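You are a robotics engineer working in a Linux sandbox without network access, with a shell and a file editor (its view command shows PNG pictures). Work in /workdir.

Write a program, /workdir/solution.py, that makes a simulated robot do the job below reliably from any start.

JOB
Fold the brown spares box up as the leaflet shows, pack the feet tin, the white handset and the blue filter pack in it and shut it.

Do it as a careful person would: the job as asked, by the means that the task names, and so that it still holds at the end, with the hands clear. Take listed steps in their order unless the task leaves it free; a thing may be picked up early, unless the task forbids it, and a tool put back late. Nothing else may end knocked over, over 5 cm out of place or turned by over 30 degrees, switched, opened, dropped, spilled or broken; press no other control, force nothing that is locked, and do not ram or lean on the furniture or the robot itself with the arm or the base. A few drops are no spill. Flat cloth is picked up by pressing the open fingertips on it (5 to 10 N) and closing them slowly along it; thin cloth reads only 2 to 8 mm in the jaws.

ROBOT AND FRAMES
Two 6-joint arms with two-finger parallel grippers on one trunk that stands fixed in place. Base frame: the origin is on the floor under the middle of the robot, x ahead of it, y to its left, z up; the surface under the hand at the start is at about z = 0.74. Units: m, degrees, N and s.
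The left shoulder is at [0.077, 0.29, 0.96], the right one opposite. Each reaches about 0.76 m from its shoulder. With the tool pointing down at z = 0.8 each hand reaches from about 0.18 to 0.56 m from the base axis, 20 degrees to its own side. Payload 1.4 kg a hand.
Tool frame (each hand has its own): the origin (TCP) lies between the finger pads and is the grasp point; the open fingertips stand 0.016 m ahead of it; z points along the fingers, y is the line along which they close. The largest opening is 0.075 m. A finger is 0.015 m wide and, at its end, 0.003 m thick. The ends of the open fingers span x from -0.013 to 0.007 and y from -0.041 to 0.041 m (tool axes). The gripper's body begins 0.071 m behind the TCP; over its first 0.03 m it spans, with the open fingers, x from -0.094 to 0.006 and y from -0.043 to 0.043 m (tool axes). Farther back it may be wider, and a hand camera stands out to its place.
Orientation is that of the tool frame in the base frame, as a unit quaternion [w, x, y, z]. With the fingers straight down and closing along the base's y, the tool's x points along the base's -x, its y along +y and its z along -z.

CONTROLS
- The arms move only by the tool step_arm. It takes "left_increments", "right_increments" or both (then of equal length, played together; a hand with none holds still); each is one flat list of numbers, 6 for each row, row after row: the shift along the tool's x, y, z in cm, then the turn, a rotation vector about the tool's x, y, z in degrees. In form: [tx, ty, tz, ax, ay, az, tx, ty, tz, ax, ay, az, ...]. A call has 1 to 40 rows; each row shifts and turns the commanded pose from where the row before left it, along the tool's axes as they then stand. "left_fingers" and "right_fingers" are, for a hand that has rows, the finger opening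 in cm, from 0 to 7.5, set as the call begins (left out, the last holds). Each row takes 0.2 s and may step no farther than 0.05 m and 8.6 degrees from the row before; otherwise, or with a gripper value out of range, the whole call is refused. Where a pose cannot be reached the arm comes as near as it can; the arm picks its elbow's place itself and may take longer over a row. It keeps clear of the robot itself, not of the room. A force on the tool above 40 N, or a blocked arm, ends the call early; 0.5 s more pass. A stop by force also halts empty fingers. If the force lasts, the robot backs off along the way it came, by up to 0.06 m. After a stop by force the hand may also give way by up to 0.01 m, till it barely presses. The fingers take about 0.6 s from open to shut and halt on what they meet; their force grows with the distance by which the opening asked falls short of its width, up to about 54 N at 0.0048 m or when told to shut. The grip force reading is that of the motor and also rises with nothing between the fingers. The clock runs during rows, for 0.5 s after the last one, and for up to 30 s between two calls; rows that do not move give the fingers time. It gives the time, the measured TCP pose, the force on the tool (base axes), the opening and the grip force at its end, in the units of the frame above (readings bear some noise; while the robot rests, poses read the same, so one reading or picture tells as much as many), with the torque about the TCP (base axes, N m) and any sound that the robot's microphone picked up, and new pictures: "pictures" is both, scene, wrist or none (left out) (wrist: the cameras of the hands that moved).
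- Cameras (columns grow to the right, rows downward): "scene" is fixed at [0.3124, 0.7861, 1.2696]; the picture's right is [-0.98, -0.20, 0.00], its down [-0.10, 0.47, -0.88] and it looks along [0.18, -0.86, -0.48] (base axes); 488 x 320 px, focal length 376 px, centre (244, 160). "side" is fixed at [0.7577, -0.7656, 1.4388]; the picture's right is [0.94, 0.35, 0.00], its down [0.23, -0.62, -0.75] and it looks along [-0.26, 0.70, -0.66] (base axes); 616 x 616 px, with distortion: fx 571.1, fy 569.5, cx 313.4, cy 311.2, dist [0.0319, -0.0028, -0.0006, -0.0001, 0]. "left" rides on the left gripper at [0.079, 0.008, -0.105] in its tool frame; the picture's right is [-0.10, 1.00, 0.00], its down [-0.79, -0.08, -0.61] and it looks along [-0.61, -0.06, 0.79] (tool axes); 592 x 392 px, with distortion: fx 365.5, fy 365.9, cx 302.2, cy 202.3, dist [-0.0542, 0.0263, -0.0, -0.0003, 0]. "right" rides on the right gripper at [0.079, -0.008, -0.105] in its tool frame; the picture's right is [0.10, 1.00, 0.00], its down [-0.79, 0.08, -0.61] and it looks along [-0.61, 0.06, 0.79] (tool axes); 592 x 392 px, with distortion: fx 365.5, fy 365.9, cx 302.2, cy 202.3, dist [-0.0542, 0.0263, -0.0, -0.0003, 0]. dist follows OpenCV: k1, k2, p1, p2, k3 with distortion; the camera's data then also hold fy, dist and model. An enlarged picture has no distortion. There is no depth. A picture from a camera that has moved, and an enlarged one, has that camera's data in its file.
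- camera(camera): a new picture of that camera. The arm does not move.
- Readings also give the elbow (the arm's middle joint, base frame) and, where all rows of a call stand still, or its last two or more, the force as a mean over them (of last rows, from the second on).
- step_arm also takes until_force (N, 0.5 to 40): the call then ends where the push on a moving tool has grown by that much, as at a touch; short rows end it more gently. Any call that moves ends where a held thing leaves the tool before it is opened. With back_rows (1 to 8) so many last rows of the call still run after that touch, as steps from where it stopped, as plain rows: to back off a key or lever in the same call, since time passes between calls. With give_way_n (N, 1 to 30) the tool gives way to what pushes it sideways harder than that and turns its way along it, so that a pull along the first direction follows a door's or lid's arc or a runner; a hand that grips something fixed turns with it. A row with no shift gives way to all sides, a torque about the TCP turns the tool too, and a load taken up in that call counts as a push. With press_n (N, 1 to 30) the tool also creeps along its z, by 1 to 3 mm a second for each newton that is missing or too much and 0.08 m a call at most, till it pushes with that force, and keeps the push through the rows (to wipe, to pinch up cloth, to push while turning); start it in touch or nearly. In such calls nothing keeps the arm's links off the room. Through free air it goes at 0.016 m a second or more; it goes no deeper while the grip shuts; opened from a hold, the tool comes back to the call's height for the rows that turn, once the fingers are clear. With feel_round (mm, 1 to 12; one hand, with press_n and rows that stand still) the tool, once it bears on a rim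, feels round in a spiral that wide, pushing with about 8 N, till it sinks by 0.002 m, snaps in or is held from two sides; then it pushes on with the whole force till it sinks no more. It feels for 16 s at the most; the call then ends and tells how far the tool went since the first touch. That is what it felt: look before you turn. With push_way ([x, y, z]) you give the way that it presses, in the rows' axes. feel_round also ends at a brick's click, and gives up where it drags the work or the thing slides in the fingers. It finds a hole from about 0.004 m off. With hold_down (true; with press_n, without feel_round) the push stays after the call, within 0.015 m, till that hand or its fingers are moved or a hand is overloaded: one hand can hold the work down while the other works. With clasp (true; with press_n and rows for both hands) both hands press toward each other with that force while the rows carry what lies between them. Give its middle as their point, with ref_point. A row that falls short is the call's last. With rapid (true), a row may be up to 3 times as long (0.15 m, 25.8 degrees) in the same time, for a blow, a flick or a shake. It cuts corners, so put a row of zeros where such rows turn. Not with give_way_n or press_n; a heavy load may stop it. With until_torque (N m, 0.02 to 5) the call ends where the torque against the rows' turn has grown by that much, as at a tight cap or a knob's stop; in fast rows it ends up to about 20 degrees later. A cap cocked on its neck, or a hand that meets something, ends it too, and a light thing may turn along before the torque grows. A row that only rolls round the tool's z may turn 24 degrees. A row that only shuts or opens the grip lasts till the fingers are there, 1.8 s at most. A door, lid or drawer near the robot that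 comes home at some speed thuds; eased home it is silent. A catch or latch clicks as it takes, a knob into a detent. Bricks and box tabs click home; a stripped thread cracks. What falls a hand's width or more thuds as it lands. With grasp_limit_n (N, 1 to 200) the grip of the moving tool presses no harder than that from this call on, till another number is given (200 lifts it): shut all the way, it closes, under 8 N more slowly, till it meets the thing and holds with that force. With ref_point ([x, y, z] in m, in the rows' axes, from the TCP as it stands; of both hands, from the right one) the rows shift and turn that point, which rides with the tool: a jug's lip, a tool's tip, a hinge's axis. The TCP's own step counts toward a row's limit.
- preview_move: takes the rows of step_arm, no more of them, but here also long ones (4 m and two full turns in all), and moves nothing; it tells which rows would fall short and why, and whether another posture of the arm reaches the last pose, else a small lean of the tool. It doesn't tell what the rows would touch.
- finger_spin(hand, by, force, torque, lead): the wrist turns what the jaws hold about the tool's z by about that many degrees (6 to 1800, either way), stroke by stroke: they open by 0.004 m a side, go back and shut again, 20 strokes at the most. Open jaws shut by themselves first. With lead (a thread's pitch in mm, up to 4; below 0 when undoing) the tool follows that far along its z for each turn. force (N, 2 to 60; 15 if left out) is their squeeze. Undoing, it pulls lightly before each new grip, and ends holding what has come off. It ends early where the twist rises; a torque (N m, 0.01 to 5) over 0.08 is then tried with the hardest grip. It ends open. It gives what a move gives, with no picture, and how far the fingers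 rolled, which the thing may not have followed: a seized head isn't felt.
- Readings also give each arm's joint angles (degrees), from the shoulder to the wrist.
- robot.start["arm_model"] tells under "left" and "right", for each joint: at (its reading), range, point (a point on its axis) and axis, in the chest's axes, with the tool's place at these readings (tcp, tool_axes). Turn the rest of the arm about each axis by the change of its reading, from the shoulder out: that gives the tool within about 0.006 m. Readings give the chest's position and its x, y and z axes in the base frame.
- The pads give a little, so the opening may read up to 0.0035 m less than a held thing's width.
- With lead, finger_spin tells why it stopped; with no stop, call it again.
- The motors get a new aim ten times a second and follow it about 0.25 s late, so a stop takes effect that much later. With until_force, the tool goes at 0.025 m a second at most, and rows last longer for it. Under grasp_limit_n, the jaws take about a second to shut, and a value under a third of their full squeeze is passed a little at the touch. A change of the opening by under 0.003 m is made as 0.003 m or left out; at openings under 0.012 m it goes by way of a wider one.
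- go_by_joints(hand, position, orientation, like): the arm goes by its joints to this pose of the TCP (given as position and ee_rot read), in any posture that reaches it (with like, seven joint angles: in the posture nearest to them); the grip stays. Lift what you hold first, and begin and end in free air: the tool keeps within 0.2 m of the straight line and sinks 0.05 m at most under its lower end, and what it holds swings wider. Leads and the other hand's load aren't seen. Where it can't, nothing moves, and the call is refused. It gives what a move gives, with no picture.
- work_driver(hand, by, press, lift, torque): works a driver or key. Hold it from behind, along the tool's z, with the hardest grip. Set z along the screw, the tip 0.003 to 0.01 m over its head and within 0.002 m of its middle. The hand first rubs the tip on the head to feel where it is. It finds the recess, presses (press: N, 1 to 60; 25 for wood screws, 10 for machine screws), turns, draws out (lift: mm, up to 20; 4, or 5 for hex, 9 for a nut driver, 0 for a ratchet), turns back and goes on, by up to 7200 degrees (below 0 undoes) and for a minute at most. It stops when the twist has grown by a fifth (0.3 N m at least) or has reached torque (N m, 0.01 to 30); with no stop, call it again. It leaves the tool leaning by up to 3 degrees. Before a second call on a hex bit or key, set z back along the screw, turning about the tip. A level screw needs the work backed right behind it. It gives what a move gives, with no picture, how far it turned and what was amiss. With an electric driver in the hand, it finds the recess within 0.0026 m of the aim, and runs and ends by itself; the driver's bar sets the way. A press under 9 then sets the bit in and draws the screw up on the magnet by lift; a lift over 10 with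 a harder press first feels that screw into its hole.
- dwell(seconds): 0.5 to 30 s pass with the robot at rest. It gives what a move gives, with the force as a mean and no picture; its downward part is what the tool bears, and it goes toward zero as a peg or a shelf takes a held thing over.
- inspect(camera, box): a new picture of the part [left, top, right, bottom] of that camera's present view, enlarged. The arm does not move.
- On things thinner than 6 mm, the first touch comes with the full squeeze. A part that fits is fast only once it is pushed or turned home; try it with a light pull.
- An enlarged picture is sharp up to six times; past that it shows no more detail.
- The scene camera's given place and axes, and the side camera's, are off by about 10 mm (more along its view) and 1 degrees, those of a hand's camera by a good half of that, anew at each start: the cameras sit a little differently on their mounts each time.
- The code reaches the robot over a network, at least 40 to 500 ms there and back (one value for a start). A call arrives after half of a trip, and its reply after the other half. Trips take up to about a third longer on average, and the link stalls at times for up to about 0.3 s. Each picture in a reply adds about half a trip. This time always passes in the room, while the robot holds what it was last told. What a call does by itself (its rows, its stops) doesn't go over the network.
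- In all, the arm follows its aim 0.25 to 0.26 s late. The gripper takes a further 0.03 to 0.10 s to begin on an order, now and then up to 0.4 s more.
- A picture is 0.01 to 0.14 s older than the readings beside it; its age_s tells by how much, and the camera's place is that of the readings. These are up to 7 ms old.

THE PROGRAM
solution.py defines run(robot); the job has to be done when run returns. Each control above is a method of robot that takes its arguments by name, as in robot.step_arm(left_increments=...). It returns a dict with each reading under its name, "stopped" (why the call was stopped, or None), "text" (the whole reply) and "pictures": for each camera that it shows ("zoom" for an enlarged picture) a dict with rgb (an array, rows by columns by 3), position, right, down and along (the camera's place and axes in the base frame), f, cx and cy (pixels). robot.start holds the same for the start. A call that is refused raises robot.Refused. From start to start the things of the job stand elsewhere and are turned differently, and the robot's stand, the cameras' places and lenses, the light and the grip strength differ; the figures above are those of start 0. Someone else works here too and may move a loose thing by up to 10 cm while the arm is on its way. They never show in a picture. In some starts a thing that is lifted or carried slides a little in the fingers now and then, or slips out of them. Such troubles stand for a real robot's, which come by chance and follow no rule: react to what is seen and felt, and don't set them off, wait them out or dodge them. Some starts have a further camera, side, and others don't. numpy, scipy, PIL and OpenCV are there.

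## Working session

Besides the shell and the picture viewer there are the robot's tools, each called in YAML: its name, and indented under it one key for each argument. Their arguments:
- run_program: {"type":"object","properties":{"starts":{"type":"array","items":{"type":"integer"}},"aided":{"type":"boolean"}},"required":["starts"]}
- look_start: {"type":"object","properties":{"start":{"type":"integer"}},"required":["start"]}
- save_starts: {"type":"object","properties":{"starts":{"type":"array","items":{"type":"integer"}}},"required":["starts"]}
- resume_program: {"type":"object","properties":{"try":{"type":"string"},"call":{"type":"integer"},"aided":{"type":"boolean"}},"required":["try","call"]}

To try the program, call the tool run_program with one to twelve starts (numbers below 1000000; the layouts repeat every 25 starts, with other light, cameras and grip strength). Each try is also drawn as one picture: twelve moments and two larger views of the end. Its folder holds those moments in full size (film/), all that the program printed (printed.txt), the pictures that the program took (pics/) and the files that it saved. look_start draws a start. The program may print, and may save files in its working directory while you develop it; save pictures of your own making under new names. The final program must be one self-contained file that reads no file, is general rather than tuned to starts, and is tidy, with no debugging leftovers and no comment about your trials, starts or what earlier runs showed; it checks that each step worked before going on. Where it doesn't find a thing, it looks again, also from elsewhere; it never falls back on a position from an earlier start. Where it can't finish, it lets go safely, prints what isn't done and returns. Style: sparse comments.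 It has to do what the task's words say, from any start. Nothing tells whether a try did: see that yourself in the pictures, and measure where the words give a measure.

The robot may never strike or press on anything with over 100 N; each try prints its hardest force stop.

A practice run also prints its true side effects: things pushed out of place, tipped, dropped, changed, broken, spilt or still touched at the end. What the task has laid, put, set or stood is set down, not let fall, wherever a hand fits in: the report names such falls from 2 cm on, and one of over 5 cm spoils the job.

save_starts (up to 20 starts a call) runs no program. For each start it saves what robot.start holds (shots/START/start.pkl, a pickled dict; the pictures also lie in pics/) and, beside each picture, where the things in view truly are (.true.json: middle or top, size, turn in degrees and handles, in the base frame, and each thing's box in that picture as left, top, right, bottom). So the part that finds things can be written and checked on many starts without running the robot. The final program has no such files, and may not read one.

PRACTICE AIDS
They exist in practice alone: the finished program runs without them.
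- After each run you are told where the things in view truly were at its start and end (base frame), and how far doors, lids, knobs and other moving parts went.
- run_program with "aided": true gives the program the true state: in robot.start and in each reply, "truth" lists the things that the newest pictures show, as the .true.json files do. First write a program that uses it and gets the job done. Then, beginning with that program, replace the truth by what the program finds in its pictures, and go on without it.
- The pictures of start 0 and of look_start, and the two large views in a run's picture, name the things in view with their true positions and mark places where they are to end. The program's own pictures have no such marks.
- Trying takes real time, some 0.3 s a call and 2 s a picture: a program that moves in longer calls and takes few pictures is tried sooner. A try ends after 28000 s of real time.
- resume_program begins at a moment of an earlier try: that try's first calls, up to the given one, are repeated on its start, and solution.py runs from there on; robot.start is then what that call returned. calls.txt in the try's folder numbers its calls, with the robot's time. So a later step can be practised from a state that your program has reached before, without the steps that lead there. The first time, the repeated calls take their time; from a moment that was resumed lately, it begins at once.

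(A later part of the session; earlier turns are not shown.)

```bash
cd /workdir; cat src/10_kin.py src/20_motion.py
```

```text
import re
from types import SimpleNamespace

import cv2
import numpy as np
from scipy.spatial.distance import cdist
from scipy.spatial.transform import Rotation

TABLE = 0.74
HANDS = {"left": 1, "right": -1}
UP = np.array([0.0, 0.0, 1.0])


class Failed(Exception):
    """A step of the job could not be done."""


class Hindered(Exception):
    """A move could not be made or was stopped; the step may be tried again."""


class Cramped(Hindered):
    """No posture was found for a step."""


def vec(*values):
    return np.array(values, float)


def unit(v):
    return np.asarray(v, float) / (np.linalg.norm(v) + 1e-12)


def cross(a, b):
    return vec(a[1] * b[2] - a[2] * b[1], a[2] * b[0] - a[0] * b[2], a[0] * b[1] - a[1] * b[0])


def sind(degrees):
    return np.sin(np.radians(degrees))


def cosd(degrees):
    return np.cos(np.radians(degrees))


def polar(length, degrees):
    return length * vec(cosd(degrees), sind(degrees))


def bearing(v):
    return np.degrees(np.arctan2(v[1], v[0]))


def wrap(degrees, period=360.0):
    return (degrees + period / 2) % period - period / 2


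def rot(axis, angle):
    c, s = np.cos(angle), np.sin(angle)
    i, j = (axis + 1) % 3, (axis + 2) % 3
    R = np.eye(3)
    R[i, i] = R[j, j] = c
    R[j, i], R[i, j] = s, -s
    return R


def exp_rot(w):
    return cv2.Rodrigues(np.array(w, float))[0]


def log_rot(R):
    return Rotation.from_matrix(R).as_rotvec()


def between(a, b, t):
    """The pose a fraction t of the way from pose a to pose b."""
    return a[0] + (b[0] - a[0]) * t, a[1] @ exp_rot(log_rot(a[1].T @ b[1]) * t)


def raised(pose, height):
    return pose[0] + UP * height, pose[1]


# ---------------------------------------------------------------- arm model
# Poses are (point, axes); the point is the middle between the fingertips.

TIP = vec(0.001, 0.0, 0.016)
JOINT_LOW = np.radians([-140, -88, 16, -88, -88, -118])
JOINT_HIGH = np.radians([140, 118, 175, 88, 88, 118])
JOINT_AXES = (2, 1, 1, 1, 2, 0)
LINKS = np.array([[0.02, 0, 0], [0, 0, 0.264], [0.245, 0, 0.06], [0.0741, 0, 0], [0, 0, 0],
                  [0.1663 + TIP[2], 0, -0.044 - TIP[0]]])
FLANGE = np.array([[0, 0, 1.0], [0, 1, 0], [-1, 0, 0]])


def arm_base(hand):
    return vec(0.06, 0.3 * HANDS[hand], 0.96)


def chain(hand, q):
    """Joint points, joint axes and the tool's pose."""
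    p, R, points, axes = arm_base(hand), np.eye(3), [], []
    for axis, angle, link in zip(JOINT_AXES, q - vec(0, 0, np.pi / 2, 0, 0, 0), LINKS):
        points.append(p)
        axes.append(R[:, axis])
        R = R @ rot(axis, angle)
        p = p + R @ link
    return np.array(points), np.array(axes), p, R @ FLANGE


def solve_joints(hand, p, R):
    """Closed-form inverse of chain; toward what is out of reach the arm stretches."""
    wrist = p - R @ (TIP + (0.044, 0, 0.1663)) - arm_base(hand)
    turn = np.arctan2(wrist[1], wrist[0])
    local = rot(2, -turn) @ R @ FLANGE.T
    swing = np.arcsin(np.clip(local[1, 0], -1, 1))
    pitch = np.arctan2(-local[2, 0], local[0, 0])
    rest = rot(2, -swing) @ rot(1, -pitch) @ local
    r = np.hypot(wrist[0], wrist[1]) - LINKS[0, 0] - LINKS[3, 0] * np.cos(pitch)
    z = wrist[2] + LINKS[3, 0] * np.sin(pitch)
    upper, fore = LINKS[1, 2], np.linalg.norm(LINKS[2])
    c = (r * r + z * z - upper ** 2 - fore ** 2) / (2 * upper * fore)
    bend = np.arccos(np.clip(c, -1, 0.997))
    shoulder = np.arctan2(r, z) - np.arctan2(fore * np.sin(bend), upper + fore * np.cos(bend))
    elbow = bend + np.arctan2(LINKS[2, 2], LINKS[2, 0])
    return vec(turn, shoulder, elbow, pitch - shoulder - elbow + np.pi / 2, swing,
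               np.arctan2(rest[2, 1], rest[1, 1]))


def gravity_load(hand, q):
    P, A, _, R = chain(hand, q)
    masses = ((1.2, (P[1] + P[2]) / 2), (0.85, (P[2] + P[3]) / 2), (0.8, P[4]),
              (0.6, P[4] + 0.06 * R[:, 2]))
    load = np.zeros(6)
    for j in range(1, 5):
        lever = sum(m * (c - P[j]) for m, c in masses[j - 1:])
        load[j] = 9.81 * (A[j, 1] * lever[0] - A[j, 0] * lever[1])
    return load


def friction_band(hand, q):
    """How far each joint trails its command while it moves."""
    return np.radians(vec(0.35, 0.2 + 0.16 * abs(gravity_load(hand, q)[1]), 0.95, 1.2, 0.92, 0.97))


# Calibration: joint offsets, base shift, base tilt, camera shift, camera turn, sag, play.
ARM_SIGMA = np.r_[np.radians([1, 1, 1, 4, 4, 4]), [0.015] * 3, [0.012] * 2, [0.006] * 3,
                  [0.011] * 3, 0.5, 0.4]
SAG = np.radians([0, 0.05, 0.06, 0.45, 0.4, 0])
PLAY = np.radians([0.17, 0.1, 0.02, 0.06, 0.12, 0.06])


def true_pose(hand, q, cal, way=0.0):
    """The tool's pose for motor angles q; way is the direction each joint last moved in."""
    load = gravity_load(hand, q) - vec(0, 9, 4.5, 0, 0, 0)
    _, _, p, R = chain(hand, q + cal[:6] + SAG * (1 + cal[17]) * load - PLAY * (1 + cal[18]) * way)
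    tilt, centre = exp_rot((cal[9], cal[10], 0)), vec(0.35, 0.1 * HANDS[hand], 0.8)
    return centre + tilt @ (p - centre) + cal[6:9], tilt @ R


def motor_joints(hand, pose, cal):
    q = solve_joints(hand, pose[0] - cal[6:9], pose[1])
    for _ in range(2):
        q = np.clip(q, JOINT_LOW - 0.1, JOINT_HIGH + 0.1)
        (p, R), (true_p, true_R) = chain(hand, q)[2:], true_pose(hand, q - cal[:6], cal)
        q = solve_joints(hand, pose[0] + p - true_p, R @ true_R.T @ pose[1])
    return q - cal[:6]


def tool_axes(heading, lean=0.0, toward=0.0):
    """Fingers down with their flared side toward heading, then leant to point toward a bearing."""
    t = np.radians(toward)
    return (exp_rot(np.radians(lean) * vec(np.sin(t), -np.cos(t), 0))
            @ rot(2, np.radians(heading)) @ np.diag([-1.0, 1, -1]))


class Frame:
    """Level axes on the table, in mm and degrees; they may be mirrored."""

    def __init__(self, origin, ex, ey):
        self.origin, self.axes = origin, np.column_stack([ex, ey, UP])
        self.mirror = np.sign(cross(ex, ey)[2])

    def at(self, x, y, z=0.0):
        return self.world(vec(x, y, z))

    def world(self, points):
        return self.origin + points @ self.axes.T / 1000

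    def local(self, point):
        return 1000 * (point - self.origin) @ self.axes

    def sub(self, x, y, ex, ey):
        return Frame(self.at(x, y), self.axes[:, :2] @ ex, self.axes[:, :2] @ ey)

    def pose(self, x, y, z, heading, lean_x=0.0, lean_y=0.0, aside=0.0, push=(0, 0, 0), share=1.0):
        """Flared side toward heading, fingers pointing along x and y by the leans.

        With aside, the tool's middle lies that far from the point along the closing line, toward x.
        """
        heading, lean_x, lean_y = np.radians([heading, lean_x, lean_y])
        R = self.axes @ rot(1, -lean_x) @ rot(0, lean_y) @ rot(2, heading) * (-1, self.mirror, -1)
        shift = -np.sign(np.sin(heading)) * self.mirror * aside / 1000 * R[:, 1]
        force = self.axes @ push
        return self.at(x, y, z) + shift, R, np.r_[force, share * cross(force, shift)]


# ---------------------------------------------------------------- motion

STIFFNESS = vec(75, 75, 75, 20, 11, 11)
DROOP = np.radians([0, 0.12, 0.25, 0, 0, 0])
NO_PUSH = np.zeros(6)


def joint_load(hand, q, push):
    """The joint torques that give a force and a torque at the fingertips."""
    points, axes, p, _ = chain(hand, q)
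    return np.cross(axes, p - points) @ push[:3] + axes @ push[3:]


class Arms:
    """Moves both tools along true paths, leading each joint by its friction."""

    def __init__(self, robot):
        self.robot = robot
        self.reading = robot.start
        self.cal = {h: np.zeros(len(ARM_SIGMA)) for h in HANDS}
        self.command = {h: self.read_pose(h) for h in HANDS}
        self.way = {h: np.zeros(6) for h in HANDS}
        self.goal = {h: None for h in HANDS}
        self.aimed = {h: self.joints(h) for h in HANDS}
        self.leading = {h: np.zeros(6) for h in HANDS}
        self.adrift = set(HANDS)
        self.heard = ""

    def read_pose(self, hand):
        return chain(hand, self.joints(hand))[2:]

    def joints(self, hand):
        """The joint readings, refined by the finer position reading."""
        a = self.reading[hand + "_joint angles"]
        side = HANDS[hand]
        q = np.radians([-side * a[0], a[1], a[3], a[4], side * (a[5] - 90), -side * a[6]])
        points, axes, p, R = chain(hand, q)
        J = np.cross(axes, p - points)
        return q + J @ np.linalg.solve(J.T @ J, self.reading[hand + "_position"] + R @ TIP - p)

    def pose(self, hand):
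        q = self.joints(hand)
        if self.goal[hand]:
            q = q - SAG * joint_load(hand, q, self.goal[hand][2])
        return true_pose(hand, q, self.cal[hand], self.way[hand])

    def standing(self, hand):
        return self.goal[hand] or (*self.pose(hand), NO_PUSH)

    def opening(self, hand):
        return 1000 * self.reading[hand + "_gripper_width"]

    def grip(self, hand):
        return self.reading[hand + "_finger_force"]

    def send(self, commands, holding=False, preview=False, **options):
        """Plays equally long lists of commanded poses, split to fit the limits of a row.

        Unless the jaws are meant to be holding something, it goes on when a panel leaves them.
        """
        rows = {h: [] for h in commands}
        ends = []
        last = {h: self.command[h] for h in commands}
        for i in range(len(next(iter(commands.values())))):
            parts = int(max(max(np.linalg.norm(c[i][0] - last[h][0]) / 0.045,
                                np.linalg.norm(log_rot(last[h][1].T @ c[i][1])) / 0.145)
                            for h, c in commands.items())) + 1
            first = dict(last)
            for k in range(1, parts + 1):
                for h, c in commands.items():
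                    (p0, R0), (p, R) = last[h], between(first[h], c[i], k / parts)
                    shift = R0.T @ (p - R @ TIP - p0 + R0 @ TIP)
                    rows[h].append(np.r_[100 * shift, np.degrees(log_rot(R0.T @ R))])
                    last[h] = (p, R)
                ends.append(dict(last))
        for i in range(0, len(ends), 40):
            before = {h: self.joints(h) for h in HANDS}
            call = {h + "_increments": np.ravel(r[i:i + 40]).tolist() for h, r in rows.items()}
            if preview and "fall short" in self.robot.preview_move(**call)["text"]:
                self.goal.update(dict.fromkeys(commands))
                raise Hindered("the way is out of reach")
            self.reading = self.robot.step_arm(**call, **options)
            self.heard += self.reading.get("heard") or ""
            self.command.update(ends[min(i + 40, len(ends)) - 1])
            for h in HANDS:
                self.way[h] = np.clip(self.way[h] + (self.joints(h) - before[h]) / PLAY, -1, 1)
                trail = solve_joints(h, *self.command[h]) - self.joints(h)
                sliding = np.abs(trail) > 0.6 * friction_band(h, self.joints(h))
                moved = np.abs(self.joints(h) - before[h]) > 0.003
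                self.way[h] = np.where(sliding & moved, np.sign(trail), self.way[h])
            stop = self.reading["stopped"]
            why = stop or "".join(f"{key}: {text}" for key, text in self.reading.items() if "out of reach" in key)
            if why:
                halted, aims = list(HANDS if stop else commands), dict(self.command)
                self.command.update({h: self.read_pose(h) for h in halted})
                self.adrift.update(halted)
                if holding or "left the tool" not in why:
                    self.goal.update(dict.fromkeys(halted))
                    raise Hindered(why)
                row = re.search(r"row (\d+)", why)
                remaining = ends[i + (int(row[1]) if row else 40):] + 2 * ends[-1:]
                self.send({h: [end.get(h, aims[h]) for end in remaining] for h in HANDS}, True, **options)
                return

    def lead(self, hand, pose, push):
        """The command that makes the soft joints reach a pose and push with a force."""
        q = motor_joints(hand, pose, self.cal[hand])
        nearest = true_pose(hand, np.clip(q, JOINT_LOW, JOINT_HIGH), self.cal[hand])
        if np.linalg.norm(nearest[0] - pose[0]) > 0.022:
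            raise Hindered(f"a pose is out of the {hand} hand's reach")
        moving = np.abs(q - self.aimed[hand]) > 0.001
        self.leading[hand] = np.where(moving, np.sign(q - self.aimed[hand]), self.leading[hand])
        self.aimed[hand] = np.where(moving, q, self.aimed[hand])
        aim = (q + self.leading[hand] * (0.85 * friction_band(hand, q) + PLAY) - DROOP
               + joint_load(hand, q, push) * (1 / STIFFNESS + SAG))
        return chain(hand, np.clip(aim, JOINT_LOW + 0.03, JOINT_HIGH - 0.03))[2:]

    def anchor(self, hand):
        """The command drifts as rows add up and is lost at a stop; this sets it afresh."""
        p, R = self.command[hand]
        try:
            self.reading = self.robot.go_by_joints(
                hand=hand, position=(p - R @ TIP).tolist(),
                orientation=np.roll(Rotation.from_matrix(R).as_quat(), 1).tolist(),
                like=list(self.reading[hand + "_joint angles"]))
        except self.robot.Refused:
            return
        self.adrift.discard(hand)

    def travel(self, goals, load=((0, 0, 0),), **options):
        """Goes through free air by the joints, keeping the load's points (in the tool's axes) from dipping."""
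        def lowest(pose):
            return pose[0][2] + (load @ pose[1][2]).min()

        paths = {}
        for h, goal in goals.items():
            if h in self.adrift:
                self.anchor(h)
            ends = self.standing(h), goal
            q0, q1 = (motor_joints(h, pose[:2], self.cal[h]) for pose in ends)
            floor = min(*map(lowest, ends), TABLE + 0.1)
            poses = [true_pose(h, q0 + t * (q1 - q0), self.cal[h]) for t in (0.2, 0.4, 0.6, 0.8)]
            paths[h] = [raised(pose, max(floor - lowest(pose), 0)) for pose in poses] + [goal]
        self.move(paths, step=0.04, turn=8, **options)

    def bear(self, hand, push, pose=None, **options):
        """Pushes from where the hand stands, or from a pose close by."""
        pose = (pose or self.pose(hand))[:2]
        self.goal[hand] = (*pose, self.standing(hand)[2])
        self.aimed[hand] = motor_joints(hand, pose, self.cal[hand])
        self.leading[hand] = np.zeros(6)
        self.move({hand: [(*pose, np.r_[push, 0, 0, 0][:6])]}, **options)

    def move(self, paths, step=0.03, turn=6.0, rest=1, fingers=None, **options):
        """Moves each hand through its waypoints (point, axes[, push]); the hands share the legs."""
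        commands = {h: [] for h in paths}
        last = {h: self.standing(h) for h in paths}
        for i in range(max(len(w) for w in paths.values())):
            to = {h: (*w[min(i, len(w) - 1)], NO_PUSH)[:3] for h, w in paths.items()}
            n = int(max(max(np.linalg.norm(to[h][0] - last[h][0]) / step,
                            np.degrees(np.linalg.norm(log_rot(last[h][1].T @ to[h][1]))) / turn,
                            (np.linalg.norm(to[h][2][:3]) - np.linalg.norm(last[h][2][:3])) / 2.5)
                        for h in paths)) + 1
            for h in paths:
                for t in np.arange(1, n + 1) / n:
                    push = last[h][2] + t * (to[h][2] - last[h][2])
                    commands[h].append(self.lead(h, between(last[h], to[h], t), push))
            last = to
        self.goal.update(last)
        options.update({h + "_fingers": float(np.clip(fingers, 0, 75)) / 10
                        for h in paths if fingers is not None})
        self.send({h: c + c[-1:] * rest for h, c in commands.items()}, **options)
```

```bash
cd /workdir; cat src/30_plan.py src/60_work.py src/75_order.py
```

```text
# ---------------------------------------------------------------- choosing postures

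HAND_BALLS = np.array([[-10, 35, -12, 6], [-10, -35, -12, 6], [40, 38, -76, 6], [40, -38, -76, 6],
                       [-92, 20, -77, 12], [-92, -20, -77, 12], [-48, 0, -135, 36],
                       [87, 0, -135, 18], [-45, 0, -182, 36]]) / 1000
BALL_RADII = np.r_[HAND_BALLS[:, 3], 0.035, 0.052, 0.04]


def arm_room(hand, poses, opening, cal):
    """For many poses at once: the joints' margin in degrees, and balls that cover the arm."""
    p, R = np.array([w[0] for w in poses]) - cal[6:9], np.array([w[1] for w in poses])
    wrist = p - R @ (TIP + (0.044, 0, 0.1663))
    reach = wrist - arm_base(hand)
    span = np.hypot(reach[:, 0], reach[:, 1])
    out = reach * (1, 1, 0) / span[:, None]
    side = np.cross(UP, out)
    swing = np.arcsin(np.clip((R[:, :, 2] * side).sum(1), -1, 1))
    pitch = np.arctan2(-R[:, 2, 2], (R[:, :, 2] * out).sum(1))
    along = np.cos(pitch)[:, None] * out - np.sin(pitch)[:, None] * UP
    back = np.cross(along, side)
    roll = np.arctan2((R[:, :, 1] * back).sum(1), -(R[:, :, 0] * back).sum(1))
    r = span - LINKS[0, 0] - LINKS[3, 0] * np.cos(pitch)
    z = reach[:, 2] + LINKS[3, 0] * np.sin(pitch)
    upper, fore = LINKS[1, 2], np.linalg.norm(LINKS[2])
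    c = (r * r + z * z - upper ** 2 - fore ** 2) / (2 * upper * fore)
    bend = np.arccos(np.clip(c, -1, 1)) - 3 * np.maximum(c - 1, 0)
    shoulder = np.arctan2(r, z) - np.arctan2(fore * np.sin(bend), upper + fore * np.cos(bend))
    elbow = bend + np.arctan2(LINKS[2, 2], LINKS[2, 0])
    q = np.c_[0 * r, shoulder, elbow, pitch - shoulder - elbow + np.pi / 2, swing, roll] - cal[:6]
    room = np.minimum(q - JOINT_LOW, JOINT_HIGH - q)
    room[:, 2] = (room[:, 2] - 0.1) / 2
    local = HAND_BALLS[:, :3] + np.sign(HAND_BALLS[:, 1:2]) * vec(0, opening / 2000, 0)
    knuckle = wrist - 0.068 * along
    forearm = np.sin(shoulder + bend)[:, None] * out + np.cos(shoulder + bend)[:, None] * UP
    balls = np.concatenate([p[:, None] + local @ R.transpose(0, 2, 1),
                            np.stack([wrist + 0.068 * back, knuckle, knuckle - 0.12 * forearm], 1)], 1)
    return np.degrees(room.min(1)), balls


def finger_points(pose, opening):
    """Points along the fingers' outer edges."""
    up = np.arange(0.0, 71.0, 5.0)
    thickness, flare = np.interp(up, (0, 27, 66), (2, 6.5, 23)), np.interp(up, (0, 50, 70), (6, 56, 95))
    lines = [np.c_[x, side * (y + opening / 2), -up] for side in (1, -1)
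             for x, y in ((6 + 0 * up, thickness), (-flare, np.minimum(thickness, 5)))]
    return pose[0] + np.concatenate(lines) @ pose[1].T / 1000


def room_in_box(frame, pose, opening):
    """How far the fingers stay from the walls, in mm."""
    points = frame.local(finger_points(pose, opening))
    return np.min((81, 77) - np.abs(points[points[:, 2] < WALL + 7, :2]), initial=50)


def room_from(points, pose):
    """How far the hand's body and camera stay from the points, in mm."""
    balls = pose[0] + HAND_BALLS[2:, :3] @ pose[1].T
    return 1000 * (cdist(points, balls) - HAND_BALLS[2:, 3]).min()


def led_poses(hand, poses):
    """The commands lie beyond the poses that push hard, and need room as well."""
    led = []
    for p, R, *push in poses:
        if push and np.abs(push[0]).max() > 8:
            q = solve_joints(hand, p, R)
            led.append(chain(hand, q + joint_load(hand, q, push[0]) / STIFFNESS)[2:])
    return led


def tightness(arms, obstacles, stage):
    """The least room, in mm, that the hands' (poses, opening) leave; a degree counts as 2.5 mm."""
    if not isinstance(stage, dict):
        return stage
    room, covers = [], []
    for hand, (poses, opening) in stage.items():
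        margin, balls = arm_room(hand, poses + led_poses(hand, poses), opening, arms.cal[hand])
        slack = 8 * (np.arange(len(margin)) >= len(poses))
        plinth = np.maximum(np.maximum(balls - (0.162, 0.47, 0.88), (-1, -0.47, 0.76) - balls), 0)
        plinth = 1000 * (np.linalg.norm(plinth, axis=2) - BALL_RADII).min(1) - 8
        shoulder = 1000 * (np.linalg.norm((balls - arm_base(hand))[:, :-2, :2], axis=2) - BALL_RADII[:-2]).min(1) - 55
        room += [(np.minimum.reduce([2.5 * margin, plinth, shoulder]) + slack).min(),
                 1000 * (balls[:len(poses), 2:, 2] - BALL_RADII[2:] - TABLE).min()]
        covers.append(balls.reshape(-1, 3))
        if len(obstacles):
            body = balls[:len(poses), 2:].reshape(-1, 3) + arms.cal[hand][6:9]
            room.append(1000 * (cdist(body, obstacles).min(1) - np.resize(BALL_RADII[2:], len(body))).min())
    if len(covers) == 2:
        a, b = [np.resize(BALL_RADII, len(c)) for c in covers]
        room.append(1000 * (cdist(*covers) - a[:, None] - b).min() - 10)
    return min(room)


def choose(arms, obstacles, stages, ranges, rng, enough=25.0):
    """Picks the values that leave the arms most room in all the stages that they give.

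    A range is (low, liked, high, cost of straying) or a dict of options and their costs.
    """
    bounds = [(0, 0, len(r) - 1e-6, 0) if isinstance(r, dict) else r for r in ranges.values()]
    low, liked, high, weight = np.array(bounds, float).T

    def judged(x):
        cost = weight @ ((x - liked) / np.maximum(high - liked, liked - low).clip(1e-6)) ** 2
        choice = SimpleNamespace(**dict(zip(ranges, x)))
        for (name, options), value in zip(ranges.items(), x):
            if isinstance(options, dict):
                option = list(options)[int(value)]
                setattr(choice, name, option)
                cost += options[option]
        choice.room = min(tightness(arms, obstacles, stage) for stage in stages(choice))
        return cost - min(choice.room, enough), x, choice

    tried = [judged(liked)]
    if tried[0][2].room >= enough:
        return tried[0][2]
    tried += [judged(x) for x in rng.uniform(low, high, (25 * len(low), len(low)))]
    for spread, kept in ((0.25, 12), (0.2, 8), (0.15, 4), (0.1, 2), (0.06, 1), (0.03, 1)):
        tried = sorted(tried, key=lambda t: t[0])[:kept]
        for i in np.arange(12 * len(low)) % kept:
            change = spread * (high - low) * rng.normal(size=len(low)) * (rng.random(len(low)) < 0.5)
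            tried[i] = min(tried[i], judged(np.clip(tried[i][1] + change, low, high)), key=lambda t: t[0])
    return tried[0][2]


# ---------------------------------------------------------------- working at the table

# Places of the left hand (x, y, z, heading, lean, toward) that show the table and the arm's errors.
SURVEY = ((0.30, 0.20, 0.95, 70, 0, 0), (0.34, 0.18, 0.85, 40, 30, 90), (0.33, 0.35, 0.87, 30, 35, -100),
          (0.27, 0.15, 0.85, 25, 30, -85), (0.36, 0.21, 0.85, 5, 30, 70), (0.38, 0.28, 0.95, 0, 10, 0),
          (0.30, 0.25, 0.95, -50, 0, 0), (0.27, 0.16, 0.85, -60, 35, -125), (0.31, 0.31, 0.86, -80, 30, -55),
          (0.29, 0.20, 0.92, -100, 30, 5), (0.42, 0.23, 0.87, -125, 35, 15), (0.36, 0.13, 0.85, -125, 30, -70),
          (0.30, 0.30, 0.95, -100, 0, 0))
# Spots that the left camera searches for a thing; those of the right one lie opposite.
SEARCH = ((0.66, 0.22), (0.66, 0.42), (0.38, 0.42), (0.42, 0.1), (0.22, 0.3))
RESTING = {hand: (vec(0.33, 0.36 * k, 0.93), tool_axes(-40 * k)) for hand, k in HANDS.items()}
EYE, SIGHT = vec(0.078, 0, -0.121), unit((-0.45, 0, 0.9))
HARD = 200


def other(hand):
    return "left" if hand == "right" else "right"


def nearer_hand(point):
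    return "left" if point[1] > 0 else "right"


class Worker:
    """Looks, plans and moves."""

    def __init__(self, robot):
        self.arms, self.box, self.table = Arms(robot), Box(), None
        self.things = self.tin, _, _ = Tin(), Handset(), Pack()
        self.rng = np.random.default_rng(0)
        self.balances, self.retries, self.wariness = {}, 0, 0

    @property
    def front_hand(self):
        return "left" if self.box.mirror > 0 else "right"

    @property
    def back_hand(self):
        return other(self.front_hand)

    def newest_views(self, hands):
        views = [View(self.arms, hand, self.arms.reading["pictures"][hand]) for hand in hands]
        for view in views:
            if self.table:
                view.balance(*self.balances[view.hand])
                view.mind_floor(self.table.edge)
        return views

    def views_from(self, poses):
        try:
            self.arms.travel(poses, fingers=75, rest=2, pictures="wrist")
        except Hindered as why:
            print(f"looking: {why}")
            self.clear()
            return []
        return self.newest_views(poses)

    def survey(self):
        """Finds the blank and calibrates both arms on its outline."""
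        for _ in range(3):
            views = []
            for x, y, z, heading, lean, toward in SURVEY:
                views += self.views_from({hand: (vec(x, k * y, z), tool_axes(k * heading, lean, k * toward))
                                          for hand, k in HANDS.items()})
            for hand in HANDS:
                self.balances[hand] = camera_balance([view for view in views if view.hand == hand])
            for view in views:
                view.balance(*self.balances[view.hand])
            if self.box.discover(views, self.arms):
                break
        else:
            raise Failed("finding the flat box")
        self.table = Table(views)
        for thing in self.things:
            thing.find(views, self.table)
        return views

    def aim(self, hand, focus, heading, distance):
        """A pose that shows the focus in the upper part of the hand's picture, clear of the fingers."""
        def pose(c):
            R = tool_axes(c.heading, c.lean, bearing(focus - arm_base(hand)))
            return focus - R @ (c.distance * SIGHT + EYE), R

        return pose(choose(self.arms, self.table.heaps,
                           lambda c: [{hand: ([pose(c)], 75)}, 1000 * (pose(c)[0][2] - TABLE) - 85],
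                           dict(heading=(heading - 60, heading, heading + 60, 20), lean=(-30, 0, 45, 10),
                                distance=(distance - 0.05, distance, distance + 0.15, 10)), self.rng))

    def look(self, creases=(), hoped=None):
        """Finds the box again from both sides, measures these creases and notes what lies about."""
        box, before = self.box, (self.box.place, dict(self.box.angles))
        lid_up = "back" in creases or box.angles["back"] > 10
        behind = 255 if lid_up else 200 if set(creases) & set(carried_by(["lid"])) else 120
        frame = box_frame(*np.clip(box.place[:2], (0.36, -0.2), (0.48, 0.2)), -box.mirror * np.pi / 2, box.mirror)
        packed = {thing: box.frame.local(thing.frame().origin) for thing in self.things if thing.packed}
        views = []
        for turn, shift, enough in ((0, 0.024, 0.75), (20, 0.16, 0.4), (-20, 0.16, 0.3)):
            for pair in (((-55, -95), (behind, 80 if lid_up else 50)), ((-150, -60), (265, 65))):
                views += self.views_from({hand: self.aim(hand, frame.at(0, y), box.mirror * (heading + turn), 0.35)
                                          for hand, (y, heading) in zip((self.front_hand, self.back_hand), pair)})
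            views = views[-4:] if turn < 0 else views
            box.place = before[0]
            box.angles.update(before[1])
            box.follow(views, creases, hoped, shift)
            if box.agreement(views) > enough:
                break
        else:
            raise Failed("finding the box again")
        for hand in HANDS:
            self.arms.anchor(hand)
        for thing, at in packed.items():
            thing.place[:2] = box.frame.world(at)[:2]
        for thing in self.things:
            if thing.place is not None:
                thing.find(views, self.table, 0.04 if thing.packed else 0.11, 0.76)
        return views

    def rest(self, hand):
        """Takes a hand out of the other's way."""
        if np.linalg.norm(self.arms.pose(hand)[0] - RESTING[hand][0]) > 0.02:
            self.arms.travel({hand: RESTING[hand]}, rest=0)

    def views_of(self, hand, spot, distance, turn=0.0):
        focus = vec(*spot[:2], TABLE)
        self.rest(other(hand))
        return self.views_from({hand: self.aim(hand, focus, bearing(focus - arm_base(hand)) + turn, distance)})

    def locate(self, thing):
        """Looks for a thing where it last lay, then all over the table."""
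        for turn in (0, -40, 40):
            if thing.place is not None:
                if thing.find(self.views_of(nearer_hand(thing.place), thing.place, 0.29, turn), self.table, 0.11):
                    return
            views = [view for hand, k in HANDS.items() for x, y in SEARCH
                     for view in self.views_of(hand, (x, k * y), 0.35, k * turn)]
            if thing.find(views, self.table):
                return
        raise Failed(f"finding the {thing.name}")

    def plan(self, stages, least=-10, **ranges):
        choice = choose(self.arms, self.table.heaps, stages, ranges, self.rng, 25 + self.wariness)
        if choice.room < least:
            raise Cramped("the hands have no room there")
        return choice

    def plan_held(self, work, avoid=None, press=18, height=CARD, **ranges):
        """Plans the (poses, opening) of one hand while the other presses on the card."""
        frame = self.box.frame

        def stages(c):
            c.hold = frame.pose(c.hold_x, c.hold_y, height - 1, c.hold_heading, c.hold_lean_x, c.hold_lean_y,
                                push=(0, 0, -press))
            yield {c.hand: work(c), other(c.hand): ([c.hold], c.spread)}
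            if abs(c.hold_y) < HALF:
                yield room_in_box(frame, c.hold, 0) + 14
            if avoid is not None:
                yield room_from(avoid, c.hold)

        holds = dict(hold_x=(-25, 0, 45, 2), hold_heading=(60, 180, 300, 1), hold_lean_x=(-30, 0, 10, 3),
                     hold_lean_y=(-35, 0, 35, 3), spread={0: 0})
        return self.plan(stages, **{**holds, **ranges})

    def go(self, hand, *poses, **options):
        self.arms.move({hand: list(poses)}, **options)

    def home_in(self, hand, pose, bias, **options):
        """Reaches a pose against a level spring by aiming beyond it; gives the bias that this took."""
        for tries in (2, 1, 0):
            self.go(hand, (pose[0] + bias, *pose[1:]), step=0.008, rest=2, **options)
            miss = pose[0] - self.arms.pose(hand)[0]
            if not tries or np.linalg.norm(miss[:2]) < 0.003:
                return bias
            bias = np.clip(bias + (0.9, 0.9, 0) * np.clip(miss, -0.007, 0.007), -0.016, 0.016)

    def squeeze(self, hand, opening, force=HARD):
        self.go(hand, self.arms.standing(hand), fingers=opening, grasp_limit_n=force, rest=2)

    def hold_down(self, c):
        holder = other(c.hand)
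        meeting = {holder: ([raised(c.hold, 0.1), c.hold[:2]], c.spread), c.hand: ([self.arms.standing(c.hand)], 75)}
        if tightness(self.arms, [], meeting) < 5:
            self.rest(c.hand)
        self.arms.travel({holder: raised(c.hold, 0.1)}, fingers=c.spread, grasp_limit_n=HARD, rest=0)
        self.go(holder, raised(c.hold, 0.012), step=0.02, rest=0)
        self.go(holder, c.hold[:2], step=0.005)
        self.arms.bear(holder, c.hold[2])

    def begin_held(self, c, start, opening):
        """Presses the card down with one hand and brings the other to its start."""
        self.hold_down(c)
        self.arms.travel({c.hand: start}, fingers=opening, grasp_limit_n=HARD, rest=0)

    def withdraw(self, hand):
        """Lets go and lifts the hand clear of the work."""
        arms = self.arms
        for backing in (0.3, 0.0, 0.6, 0.3):
            p, R = arms.pose(hand)
            height = max(TABLE + 0.1 - p[2], 0.0)
            if height < 0.01 and arms.goal[hand]:
                return
            try:
                arms.bear(hand, NO_PUSH)
                if arms.opening(hand) > 1.5:
                    self.go(hand, arms.standing(hand), fingers=arms.opening(hand) + 30, rest=2)
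                back = p - backing * height * R[:, 2]
                self.go(hand, (back, R), (vec(*back[:2], p[2] + height), R), rest=0)
                return
            except Hindered:
                continue

    def clear(self):
        """Frees both hands, the one that holds the work down last."""
        arms = self.arms
        for hand in sorted(HANDS, key=lambda h: -arms.standing(h)[2][2]):
            self.withdraw(hand)
            p, R = arms.pose(hand)
            if np.linalg.norm(p - arms.pose(other(hand))[0]) < 0.25:
                try:
                    self.go(hand, (p + (0, 0.07 * HANDS[hand], 0.01), R), rest=0)
                except Hindered:
                    continue


# ---------------------------------------------------------------- keeping the work in order

# What a hand passes over when it comes in low for the front wall's edge, in the box's axes.
FRONT_APPROACH = [(x, y, 0) for x in (-15, 15, 45) for y in (-228, -248)]


class Arranger(Folder):
    """Keeps the box where both hands reach it, with nothing in their way, and repeats steps."""

    def attempt(self, what, step, *values):
        """Tries a step; if the arms fell short in it, the next plan leaves them more room."""
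        try:
            step(*values)
            self.wariness = 0
        except Hindered as why:
            print(f"{what}: {why}")
            self.wariness = min(self.wariness + 10, 30) * ("out of reach" in str(why))
        self.clear()

    def loose_things(self):
        return [thing for thing in self.things if thing.place is not None and not (thing.packed or self.holds(thing))]

    def holds(self, thing):
        return self.box.angles["front"] > 80 and np.abs(self.box.frame.local(thing.outline())[:, :2]).max() < HALF + 2

    def needed(self, places, creases):
        """For each place of the box, the points that it and the fingers at these creases take up."""
        shape = Shape(self.box.angles)
        local = shape.rim()[0][::4]
        if creases:
            points, outward, _ = shape.rim(carried_by(creases))
            local = np.r_[local, (points + 25 * outward)[points[:, 2] < 30][::4]]
        if "front" in creases and self.box.angles["front"] < 10:
            local = np.r_[local, FRONT_APPROACH]
        x, y = local[:, :2].T / 1000 * [[self.box.mirror], [1]]
        cos, sin = np.cos(places[:, 2:]), np.sin(places[:, 2:])
        return places[:, None, :2] + np.stack([x * sin + y * cos, y * sin - x * cos], -1)

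    def drawbacks(self, places, creases, spare=0.0):
        """How badly each place of the box suits the work at these creases; without any, the packing."""
        box, table = self.box, self.table
        x, y, askew = places[:, 0], box.mirror * places[:, 1], wrap(np.degrees(places[:, 2]) + 90 * box.mirror)
        points = self.needed(places, creases)
        cost = ((x - 0.4) / 0.025) ** 2 + ((y - (0.1 if creases else 0.07)) / 0.03) ** 2 + (askew / 3.5) ** 2
        shortfalls = [table.edge + 0.075 - x, 0.004 - table.at(table.off_cloth, points).min(1)]
        if creases and creases[0] in (("side", NEAR), ("wing", NEAR)) and box.angles[creases[0]] < 50:
            brink = self.crease_frame(creases[0]).at((WALL if "side" in creases[0] else WING) * cosd(box.angles[creases[0]]),
                                                     0 if "side" in creases[0] else 226)
            u, v, _ = box.frame.local(brink) / 1000
            inside = x + box.mirror * u * np.sin(places[:, 2]) + v * np.cos(places[:, 2]) - table.edge
            shortfalls += [max(0.38, table.edge + 0.096) - x, np.minimum(inside + 0.014, 0.026 - inside)]
        cost += ((np.maximum(np.array(shortfalls) + spare, 0) / 0.003) ** 2).sum(0)
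        for thing in self.loose_things():
            cost += 3 * (table.at(table.off(thing.outline()), points).min(1) < 0.008 + spare)
        return cost

    def free_blank(self):
        """Parts the blank from any cloth in short strokes; cloth that comes along is pulled off."""
        box, table, slid = self.box, self.table, False
        for tries in range(10):
            shape = Shape(box.angles)
            off_blank = table.off(*[box.frame.world(shape.rim([name])[0]) for name in PANELS])
            near, lying_on = (table.points[table.cloth & (off_blank < gap)] for gap in (0.012, 0.004))
            if len(near) < 5:
                return
            places = box.place + np.mgrid[-0.04:0.041:0.01, -0.02:0.021:0.01, -0.1:0.11:0.05].reshape(3, -1).T
            beside = table.points[(table.off_cloth < -0.005) & (off_blank > 0.014)]
            caught = slid or not tries and len(lying_on) >= 5 and box.place[0] < 0.4
            slid = not (caught and len(beside))
            if slid:
                self.attempt("sliding the box", self.slide, places[np.argmin(self.drawbacks(places, (), 0.03))])
            else:
                depths = table.at(off_blank, near)
                snag = near[depths < depths.min() + 0.012].mean(0)
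                spot = beside[np.argmin(np.linalg.norm(beside - snag, axis=1))] + 0.003 * UP
                self.attempt("pulling cloth off the box", self.tug, snag, spot)
            table.update(self.look() + self.views_of(nearer_hand(near.mean(0)), near.mean(0), 0.35), off_blank < 0.03)
        if len(lying_on) >= 5:
            raise Failed("getting the cloth off the box")

    def settle(self, creases=()):
        """Slides the box to a better place if need be, and takes the things out of its way."""
        box, table = self.box, self.table
        places = np.mgrid[0.33:0.47:0.004, 0.02:0.22:0.008, -96:-83:2].reshape(3, -1).T
        places *= (1, box.mirror, np.radians(box.mirror))
        for _ in range(10):
            best = places[np.argmin(self.drawbacks(places, creases, 0.003))]
            way = np.array([(*box.place[:2], wrap(box.place[2], 2 * np.pi)), best])
            staying = np.subtract(*self.drawbacks(way, creases)) < 4
            way = way[[0, 0]] if staying else way
            taken = [*self.needed(np.linspace(*way, 12), ()), self.needed(way, creases)[1]]
            off_way = table.off(*taken)
            in_way = [thing for thing in self.loose_things() if table.at(off_way, thing.outline()).min() < 0.005]
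            if in_way:
                thing = in_way[0]
                self.locate(thing)
                if table.at(off_way, thing.outline()).min() < 0.005:
                    self.attempt("making room", self.park, thing, taken + [self.needed(way, ["front", "back"])[1]])
                    self.look()
            elif staying:
                return
            else:
                self.attempt("sliding the box", self.slide, best)
                table.update(self.look(), off_way < 0.02)

    def room_round(self, thing, places, taken):
        """How far a thing would lie from everything else at each of these places."""
        table = self.table
        others = [t.outline() for t in self.things if t is not thing and t.place is not None]
        room = np.minimum.reduce([table.inland, table.off_cloth, table.off(*taken, *others)])
        return np.array([table.at(room, thing.outline(place)).min() for place in places])

    def places_near(self, thing, turns):
        """Places round a thing, those first that are near it and within easy reach."""
        moves = np.mgrid[-0.3:0.2:0.012, -0.24:0.25:0.012].reshape(2, -1).T
        reach = np.linalg.norm(thing.place[:2] + moves - arm_base(nearer_hand(thing.place))[:2], axis=1)
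        order = np.argsort(np.linalg.norm(moves, axis=1) + 4 * np.maximum(np.abs(reach - 0.36) - 0.11, 0))
        return np.array([(*(thing.place[:2] + move), turn) for move in moves[order] for turn in turns])

    def fetch(self, thing, place, into_box=False):
        """Carries a thing to a place; if it lies too far off to be picked up, draws it nearer."""
        try:
            self.carry(thing, place, into_box)
        except Cramped:
            places, rim = self.places_near(thing, thing.place[2:]), [self.box.rim()]
            now = self.room_round(thing, [thing.place], rim)[0]
            for t in (1.0, 0.8, 0.6, 0.4, 0.2):
                room = self.room_round(thing, thing.place + t * (places - thing.place), rim)
                places = places[room > min(now - 0.004 + 0.03 * t, 0.02 * t)]
            if not len(places) or self.holds(thing):
                raise
            self.draw_in(thing, places[0])

    def park(self, thing, taken):
        places = self.places_near(thing, (thing.place[2], 0))
        places = places[self.room_round(thing, places, taken) > 0.02]
        if not len(places):
            raise Hindered(f"there is no free place for the {thing.name}")
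        self.fetch(thing, places[0])

    def repeat(self, what, step, done, creases, tries=4, will_do=None, hoped=None):
        """Does a step and looks, until it is done."""
        for self.retries in range(tries):
            if done():
                return
            self.settle(creases)
            self.attempt(what, step)
            self.look(creases, hoped)
        if not (will_do or done)():
            raise Failed(what)
```

```bash
cd /workdir; cat tools/ed.py; cat exp/dev.py | head -120; ls runs | tail -20; cat /tmp/q2.py
```

```text
def sub(f,a,b,n=1):
    import glob;f=glob.glob('/workdir/src/'+f+'*')[0] if f[0].isdigit() else f
    s=open(f).read();assert a in s,(f,a);open(f,'w').write(s.replace(a,b) if n==0 else s.replace(a,b,n))
def span(f,a,b,new):
    import glob;f=glob.glob('/workdir/src/'+f+'*')[0] if f[0].isdigit() else f
    s=open(f).read();i=s.index(a);j=s.index(b,i) if b else len(s);open(f,'w').write(s[:i]+new+s[j:])


import zlib, pickle, traceback, builtins, time
_out=open('out.txt','w');T0=time.time()
def print(*a):
    if 'stopped in row' not in str(a[0]): builtins.print(*a,file=_out,flush=True)
np.set_printoptions(precision=1, suppress=True, linewidth=200)
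def short(n): return n if isinstance(n,str) else n[0][0]+'NF'[n[1]<0]+('' if len(n)<3 else 'bf'[n[2]<0])
def true_name(n,m):
    if isinstance(n,str): return {'front':'front wall','ridge':'wall top','inner':'inner wall','back':'back wall','lid':'lid','flap':'lid flap'}.get(n)
    w='right' if n[1]*m>0 else 'left'
    return {'side':w+' side','wing':w+' lid wing','ear':w+(' back ear' if n[-1]>0 else ' front ear')}.get(n[0])
class Log:
    def __init__(s,robot):
        s._r=robot; s.start=robot.start; s.Refused=robot.Refused; s.T={}; s.fresh=set(); s.log=[('start',{},s.strip(robot.start))]; s.old={}; s.npic=0
    def strip(s,r):
        s.T.update({t['name']:t for t in r.get('truth',[])})
        if 'truth' in r: s.fresh={t['name'] for t in r['truth']}
        return {k:v for k,v in r.items() if k!='pictures'}
    def __getattr__(s,n):
        def f(**k):
            if time.time()-T0>60*opt('LIMIT',70): raise Failed('REAL TIME LIMIT')
            r=getattr(s._r,n)(**k); s.log.append((n,k,s.strip(r)))
            if r.get('heard'): print('   heard',r['heard'])
            if r.get('stopped'): print('   STOP',[(x.name,x.lineno) for x in traceback.extract_stack() if x.name in {**vars(Folder),**vars(Mover)} or x.name in('withdraw','clear','views_from')][:1],'+%d'%(len(s.log)-1),r['stopped'].split(':',1)[-1][:52])
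            return r
        return f
    def angles(s,m): return {n:s.T[k]['now'] for n in PANELS if (k:='brown spares box '+str(true_name(n,m))) in s.T}
    def place(s):
        T=s.T;b=T['brown spares box'];y=np.radians(b['yaw']);R2=rot(2,y)[:2,:2];M=[[1,0,0],[0,1,0],[0,0,.057]];r=[0,0,0]
        for n,p in (('right side',(.0865,0)),('left side',(-.0865,0)),('back wall',(0,.0865)),('front wall',(0,-.0865))):
            if 'brown spares box '+n in s.fresh:
                d=R2@p;M+=[[1,0,-d[1]],[0,1,d[0]]];r+=list(vec(*T['brown spares box '+n]['pivot'][:2])-b['centre'][:2]-d)
        return np.r_[b['centre'][:2],y+np.pi/2]+np.linalg.lstsq(M,r,rcond=None)[0]
def pl(p): return '%.0f,%.0f,%.1f'%(p[0]*1000,p[1]*1000,wrap(np.degrees(p[2])))
def opt(k,d=None): return globals().get(k,d)
def tp(p): return '-' if p is None else '%.0f,%.0f,%.0f'%(p[0]*1000,p[1]*1000,wrap(p[2]))
class Dev(Job):
    def __init__(s,robot):
        s.R=Log(robot);super().__init__(s.R);s.marks={};s.n0=0;s.old={};s.looks=[];s.shots=[];s.tf=(vec(0,0,0),vec(0,0,0));s.busy=''
        if opt('SIM'):
            s.arms.cal={h:np.r_[np.zeros(17),-1,-1] for h in HANDS};SAG[:]=0;PLAY[:]=1e-5;DROOP[:]=0
            def find(t,*a): t.place=s.true_thing(t);return True
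            Thing.find=find;Box.agreement=lambda *a:1;Table.update=lambda *a:0
        if opt('STATE'):
            m=pickle.loads(zlib.decompress(STATE));s.n0=m['call'];s.arms.__dict__.update(m['arms']);s.R.T=m['T'];s.box.__dict__.update(m['box']);s.__dict__.update(m['job'])
            for t,p in zip(s.things,m['things']): t.place=p
            s.make_table(*m['table'])
    def make_table(s,edge,top,cloth):
        t=s.table=Table.__new__(Table);t.points=level_grid(t.LOW,t.HIGH,t.CELL,TABLE);t.edge=edge
        if top is None: top=t.points[...,0]>edge;cloth=top&False;t.off_cloth=1+0.*top;t.heaps=np.zeros((0,3))
        t.inland=t.CELL*signed_distance(~top);t.cloth=cloth;t.update([],False)
    def n(s): return s.n0+len(s.R.log)-1
    def mark(s,name,say=True):
        s.marks[name]=zlib.compress(pickle.dumps(dict(call=s.n(),T=s.R.T,arms={k:v for k,v in s.arms.__dict__.items() if k not in('robot','reading')},box=s.box.__dict__,
            things=[t.place for t in s.things],table=(s.table.edge,s.table.inland>0,s.table.cloth),
            job={k:v for k,v in s.__dict__.items() if k not in('R','arms','box','marks','n0','old','looks','shots','things','tin','table')})))
        if say: pickle.dump(s.marks,open('marks.pkl','wb'));print('==',name,s.n(),'%.0fmin'%((time.time()-T0)/60))
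    def mine(s,p):
        a,b=s.tf;return np.r_[b[:2]+rot(2,b[2]-a[2])[:2,:2]@(p[:2]-a[:2]),p[2]+b[2]-a[2]]
    def true_place(s): return s.mine(s.R.place())
    def true_thing(s,t):
        if t.name in s.R.T: d=s.R.T[t.name];p=s.mine(vec(*d['centre'][:2],np.radians(d['yaw']+90*(not t.round))));return p*(1,1,180/np.pi)
    def changes(s,place,angles,key):
        d={'at':pl(place),**{short(n):str(round(a)) for n,a in angles.items()}};o=s.old.get(key,{});s.old[key]=d
        return ' '.join(f'{k}={v}' for k,v in d.items() if o.get(k,'0')!=v)
    def true(s,key='t'): return s.changes(s.true_place(),s.R.angles(s.box.mirror),key) if s.R.T else ''
    def adopt(s): s.box.place=s.true_place();s.box.angles.update(s.R.angles(s.box.mirror))
    def newest_views(s,poses):
        if opt('SIM'): return []
        V=super().newest_views(poses)
        for v in V: v.n=s.n();s.shots.append(dict(n=s.n(),hand=v.hand,way=v.way,i=len(s.R.log)-1))
        return V
    def say_things(s):
        o=[]
        for t in s.things:
            T=s.true_thing(t);last=s.old.get(t.name)
            if t.place is not None and (last is None or np.hypot(*(t.place-last)[:2])>.008):
                s.old[t.name]=t.place.copy();o.append(t.name.split()[-1][:4]+'='+tp(t.place)+('' if T is None or np.hypot(*(T-t.place)[:2])<.005 else '!'+tp(T)))
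        for n in ('orange t-shirt','folded orange t-shirt'):
            if n in s.R.T:
                c=1000*vec(*s.R.T[n]['centre'][:2]);d=c-s.old.setdefault(n,c)
                if np.hypot(*d-s.old.get(n+'d',0))>4: s.old[n+'d']=d;o.append('%s%+.0f%+.0f'%(n[:4].upper(),*d))
        return ' '.join(o)
    def survey(s):
        if opt('SIM'):
            s.box.mirror=1 if np.sin(s.R.place()[2])<0 else -1;s.adopt();s.make_table(opt('EDGE',.2),None,None);[t.find() for t in s.things];return
        V=super().survey()
        if s.R.T: s.tf=(s.R.place(),s.box.place.copy())
        print('found',pl(s.box.place),'agree %.2f'%s.box.agreement(V),pl(s.tf[0]),'edge %.3f'%s.table.edge,s.say_things())
        return V
    def locate(s,t):
        super().locate(t);x=s.say_things()
        if x: print(s.n(),x)
    def attempt(s,what,step,*v):
        s.mark(s.n(),False);s.busy=str(s.n())+' '+(step.__name__ if step.__name__[0]!='<' else what.split()[0])
        if step==s.slide: s.busy+=' '+pl(v[0])
        if step==s.tug: s.busy+=' '+tp(v[0])+' at '+tp(v[1])
        super().attempt(what,step,*v)
    def look(s,creases=(),hoped=None):
        before=(s.box.place.copy(),dict(s.box.angles));k=len(s.shots)
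        if opt('SIM') or opt('TRUTH'): s.box.follow=lambda *a:s.adopt()
        try: V=super().look(creases,hoped)
        finally:
            s.box.__dict__.pop('follow',0)
            s.looks.append(dict(n=s.n(),shots=s.shots[k:],creases=creases,hoped=hoped,before=before,after=(s.box.place.copy(),dict(s.box.angles)),true=(s.true_place(),s.R.angles(s.box.mirror)) if s.R.T else None,fresh=s.R.fresh,cal=dict(s.arms.cal),mirror=s.box.mirror))
        off=''
        if s.R.T:
            d=s.box.place-s.true_place();d[2]=np.radians(wrap(np.degrees(d[2])));A=s.R.angles(s.box.mirror);o=s.old.get('off',{})
            bad={n:a for n,a in A.items() if abs(a-s.box.angles[n])>4};s.old['off']=bad
            off=' '.join([f'!at{pl(d)}']*bool(np.hypot(*d[:2])>.003 or abs(d[2])>.02)+[f'!{short(n)}={a:.0f}' for n,a in bad.items() if abs(a-o.get(n,999))>3 or n in creases])
        g=s.box.agreement(V)
        print(s.busy,'>',s.changes(s.box.place,s.box.angles,'v'),off,s.say_things(),'' if g>.85 and len(V)<5 else 'agree %.2f/%d'%(g,len(V)));s.true()
        if opt('SIM') and opt('SNAP'): SIM.snap(at=(0,.05,.03),fl=560,size=(330,250))
        return V
    def plan(s,stages,least=-10,**r):
        c=choose(s.arms,s.table.heaps,stages,r,s.rng,25+s.wariness);f=[x.name for x in traceback.extract_stack() if not x.name.startswith(('plan','<'))][-1]
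        if opt('VERBOSE') or c.room<8: print('  plan',f,*[f'{k}={v:.2g}' if isinstance(v,float) and abs(v)<1 else f'{k}={v:.0f}' if isinstance(v,float) else v for k,v in vars(c).items() if isinstance(v,(float,str,int)) and (opt('VERBOSE') or not k.startswith('hold'))])
        if c.room<least: raise Cramped('no room')
        return c
064_start27
064_start40
064_start44
064_start45
064_start60
066_start102
066_start27
066_start52
066_start69
066_start70
066_start77
066_start85
067_start102
067_start110
067_start27
067_start52
067_start70
067_start77
067_start85
067_start95
exec(open('/workdir/tools/lib.py').read())
for n in sys.argv[1:]:
    log=pickle.load(open(rdir(n)+'/log.pkl','rb'));out=open(rdir(n)+'/out.txt').read()
    for m in re.finditer(r'^(\d+) tug',out,re.M):
        a=int(m[1]);i=next(i for i in range(a+5,a+20) if any(log[i][1].get(h+'_fingers')==0 and h+'_increments' in log[i][1] and len(log[i][1][h+'_increments'])==36 for h in HANDS))
        h=[h for h in HANDS if h+'_increments' in log[i][1]][0];o=other(h);r0=log[i][2];T=lambda r,nm:next((1000*np.array(t['centre'][:2]) for t in r.get('truth',[]) if t['name']==nm),np.full(2,np.nan))
        s=[]
        for j in range(i+2,i+14):
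            r=log[j][2]
            if h+'_fingers' in log[j][1] or h+'_increments' not in log[j][1]: break
            s.append('%.0fN/%.0f/b%.0f/h%.0f,%.0f%s'%(np.hypot(*r[h+'_force'][:2]),1000*np.hypot(*np.subtract(r[h+'_position'],r0[h+'_position'])[:2]),np.hypot(*(T(r,'brown spares box')-T(r0,'brown spares box'))),np.hypot(*r[o+'_force'][:2]),r[o+'_force'][2],'!'+r['stopped'][15:22] if r['stopped'] else ''))
        print(n,a,'w%.1f'%(1000*r0[h+'_gripper_width']),*s)
```

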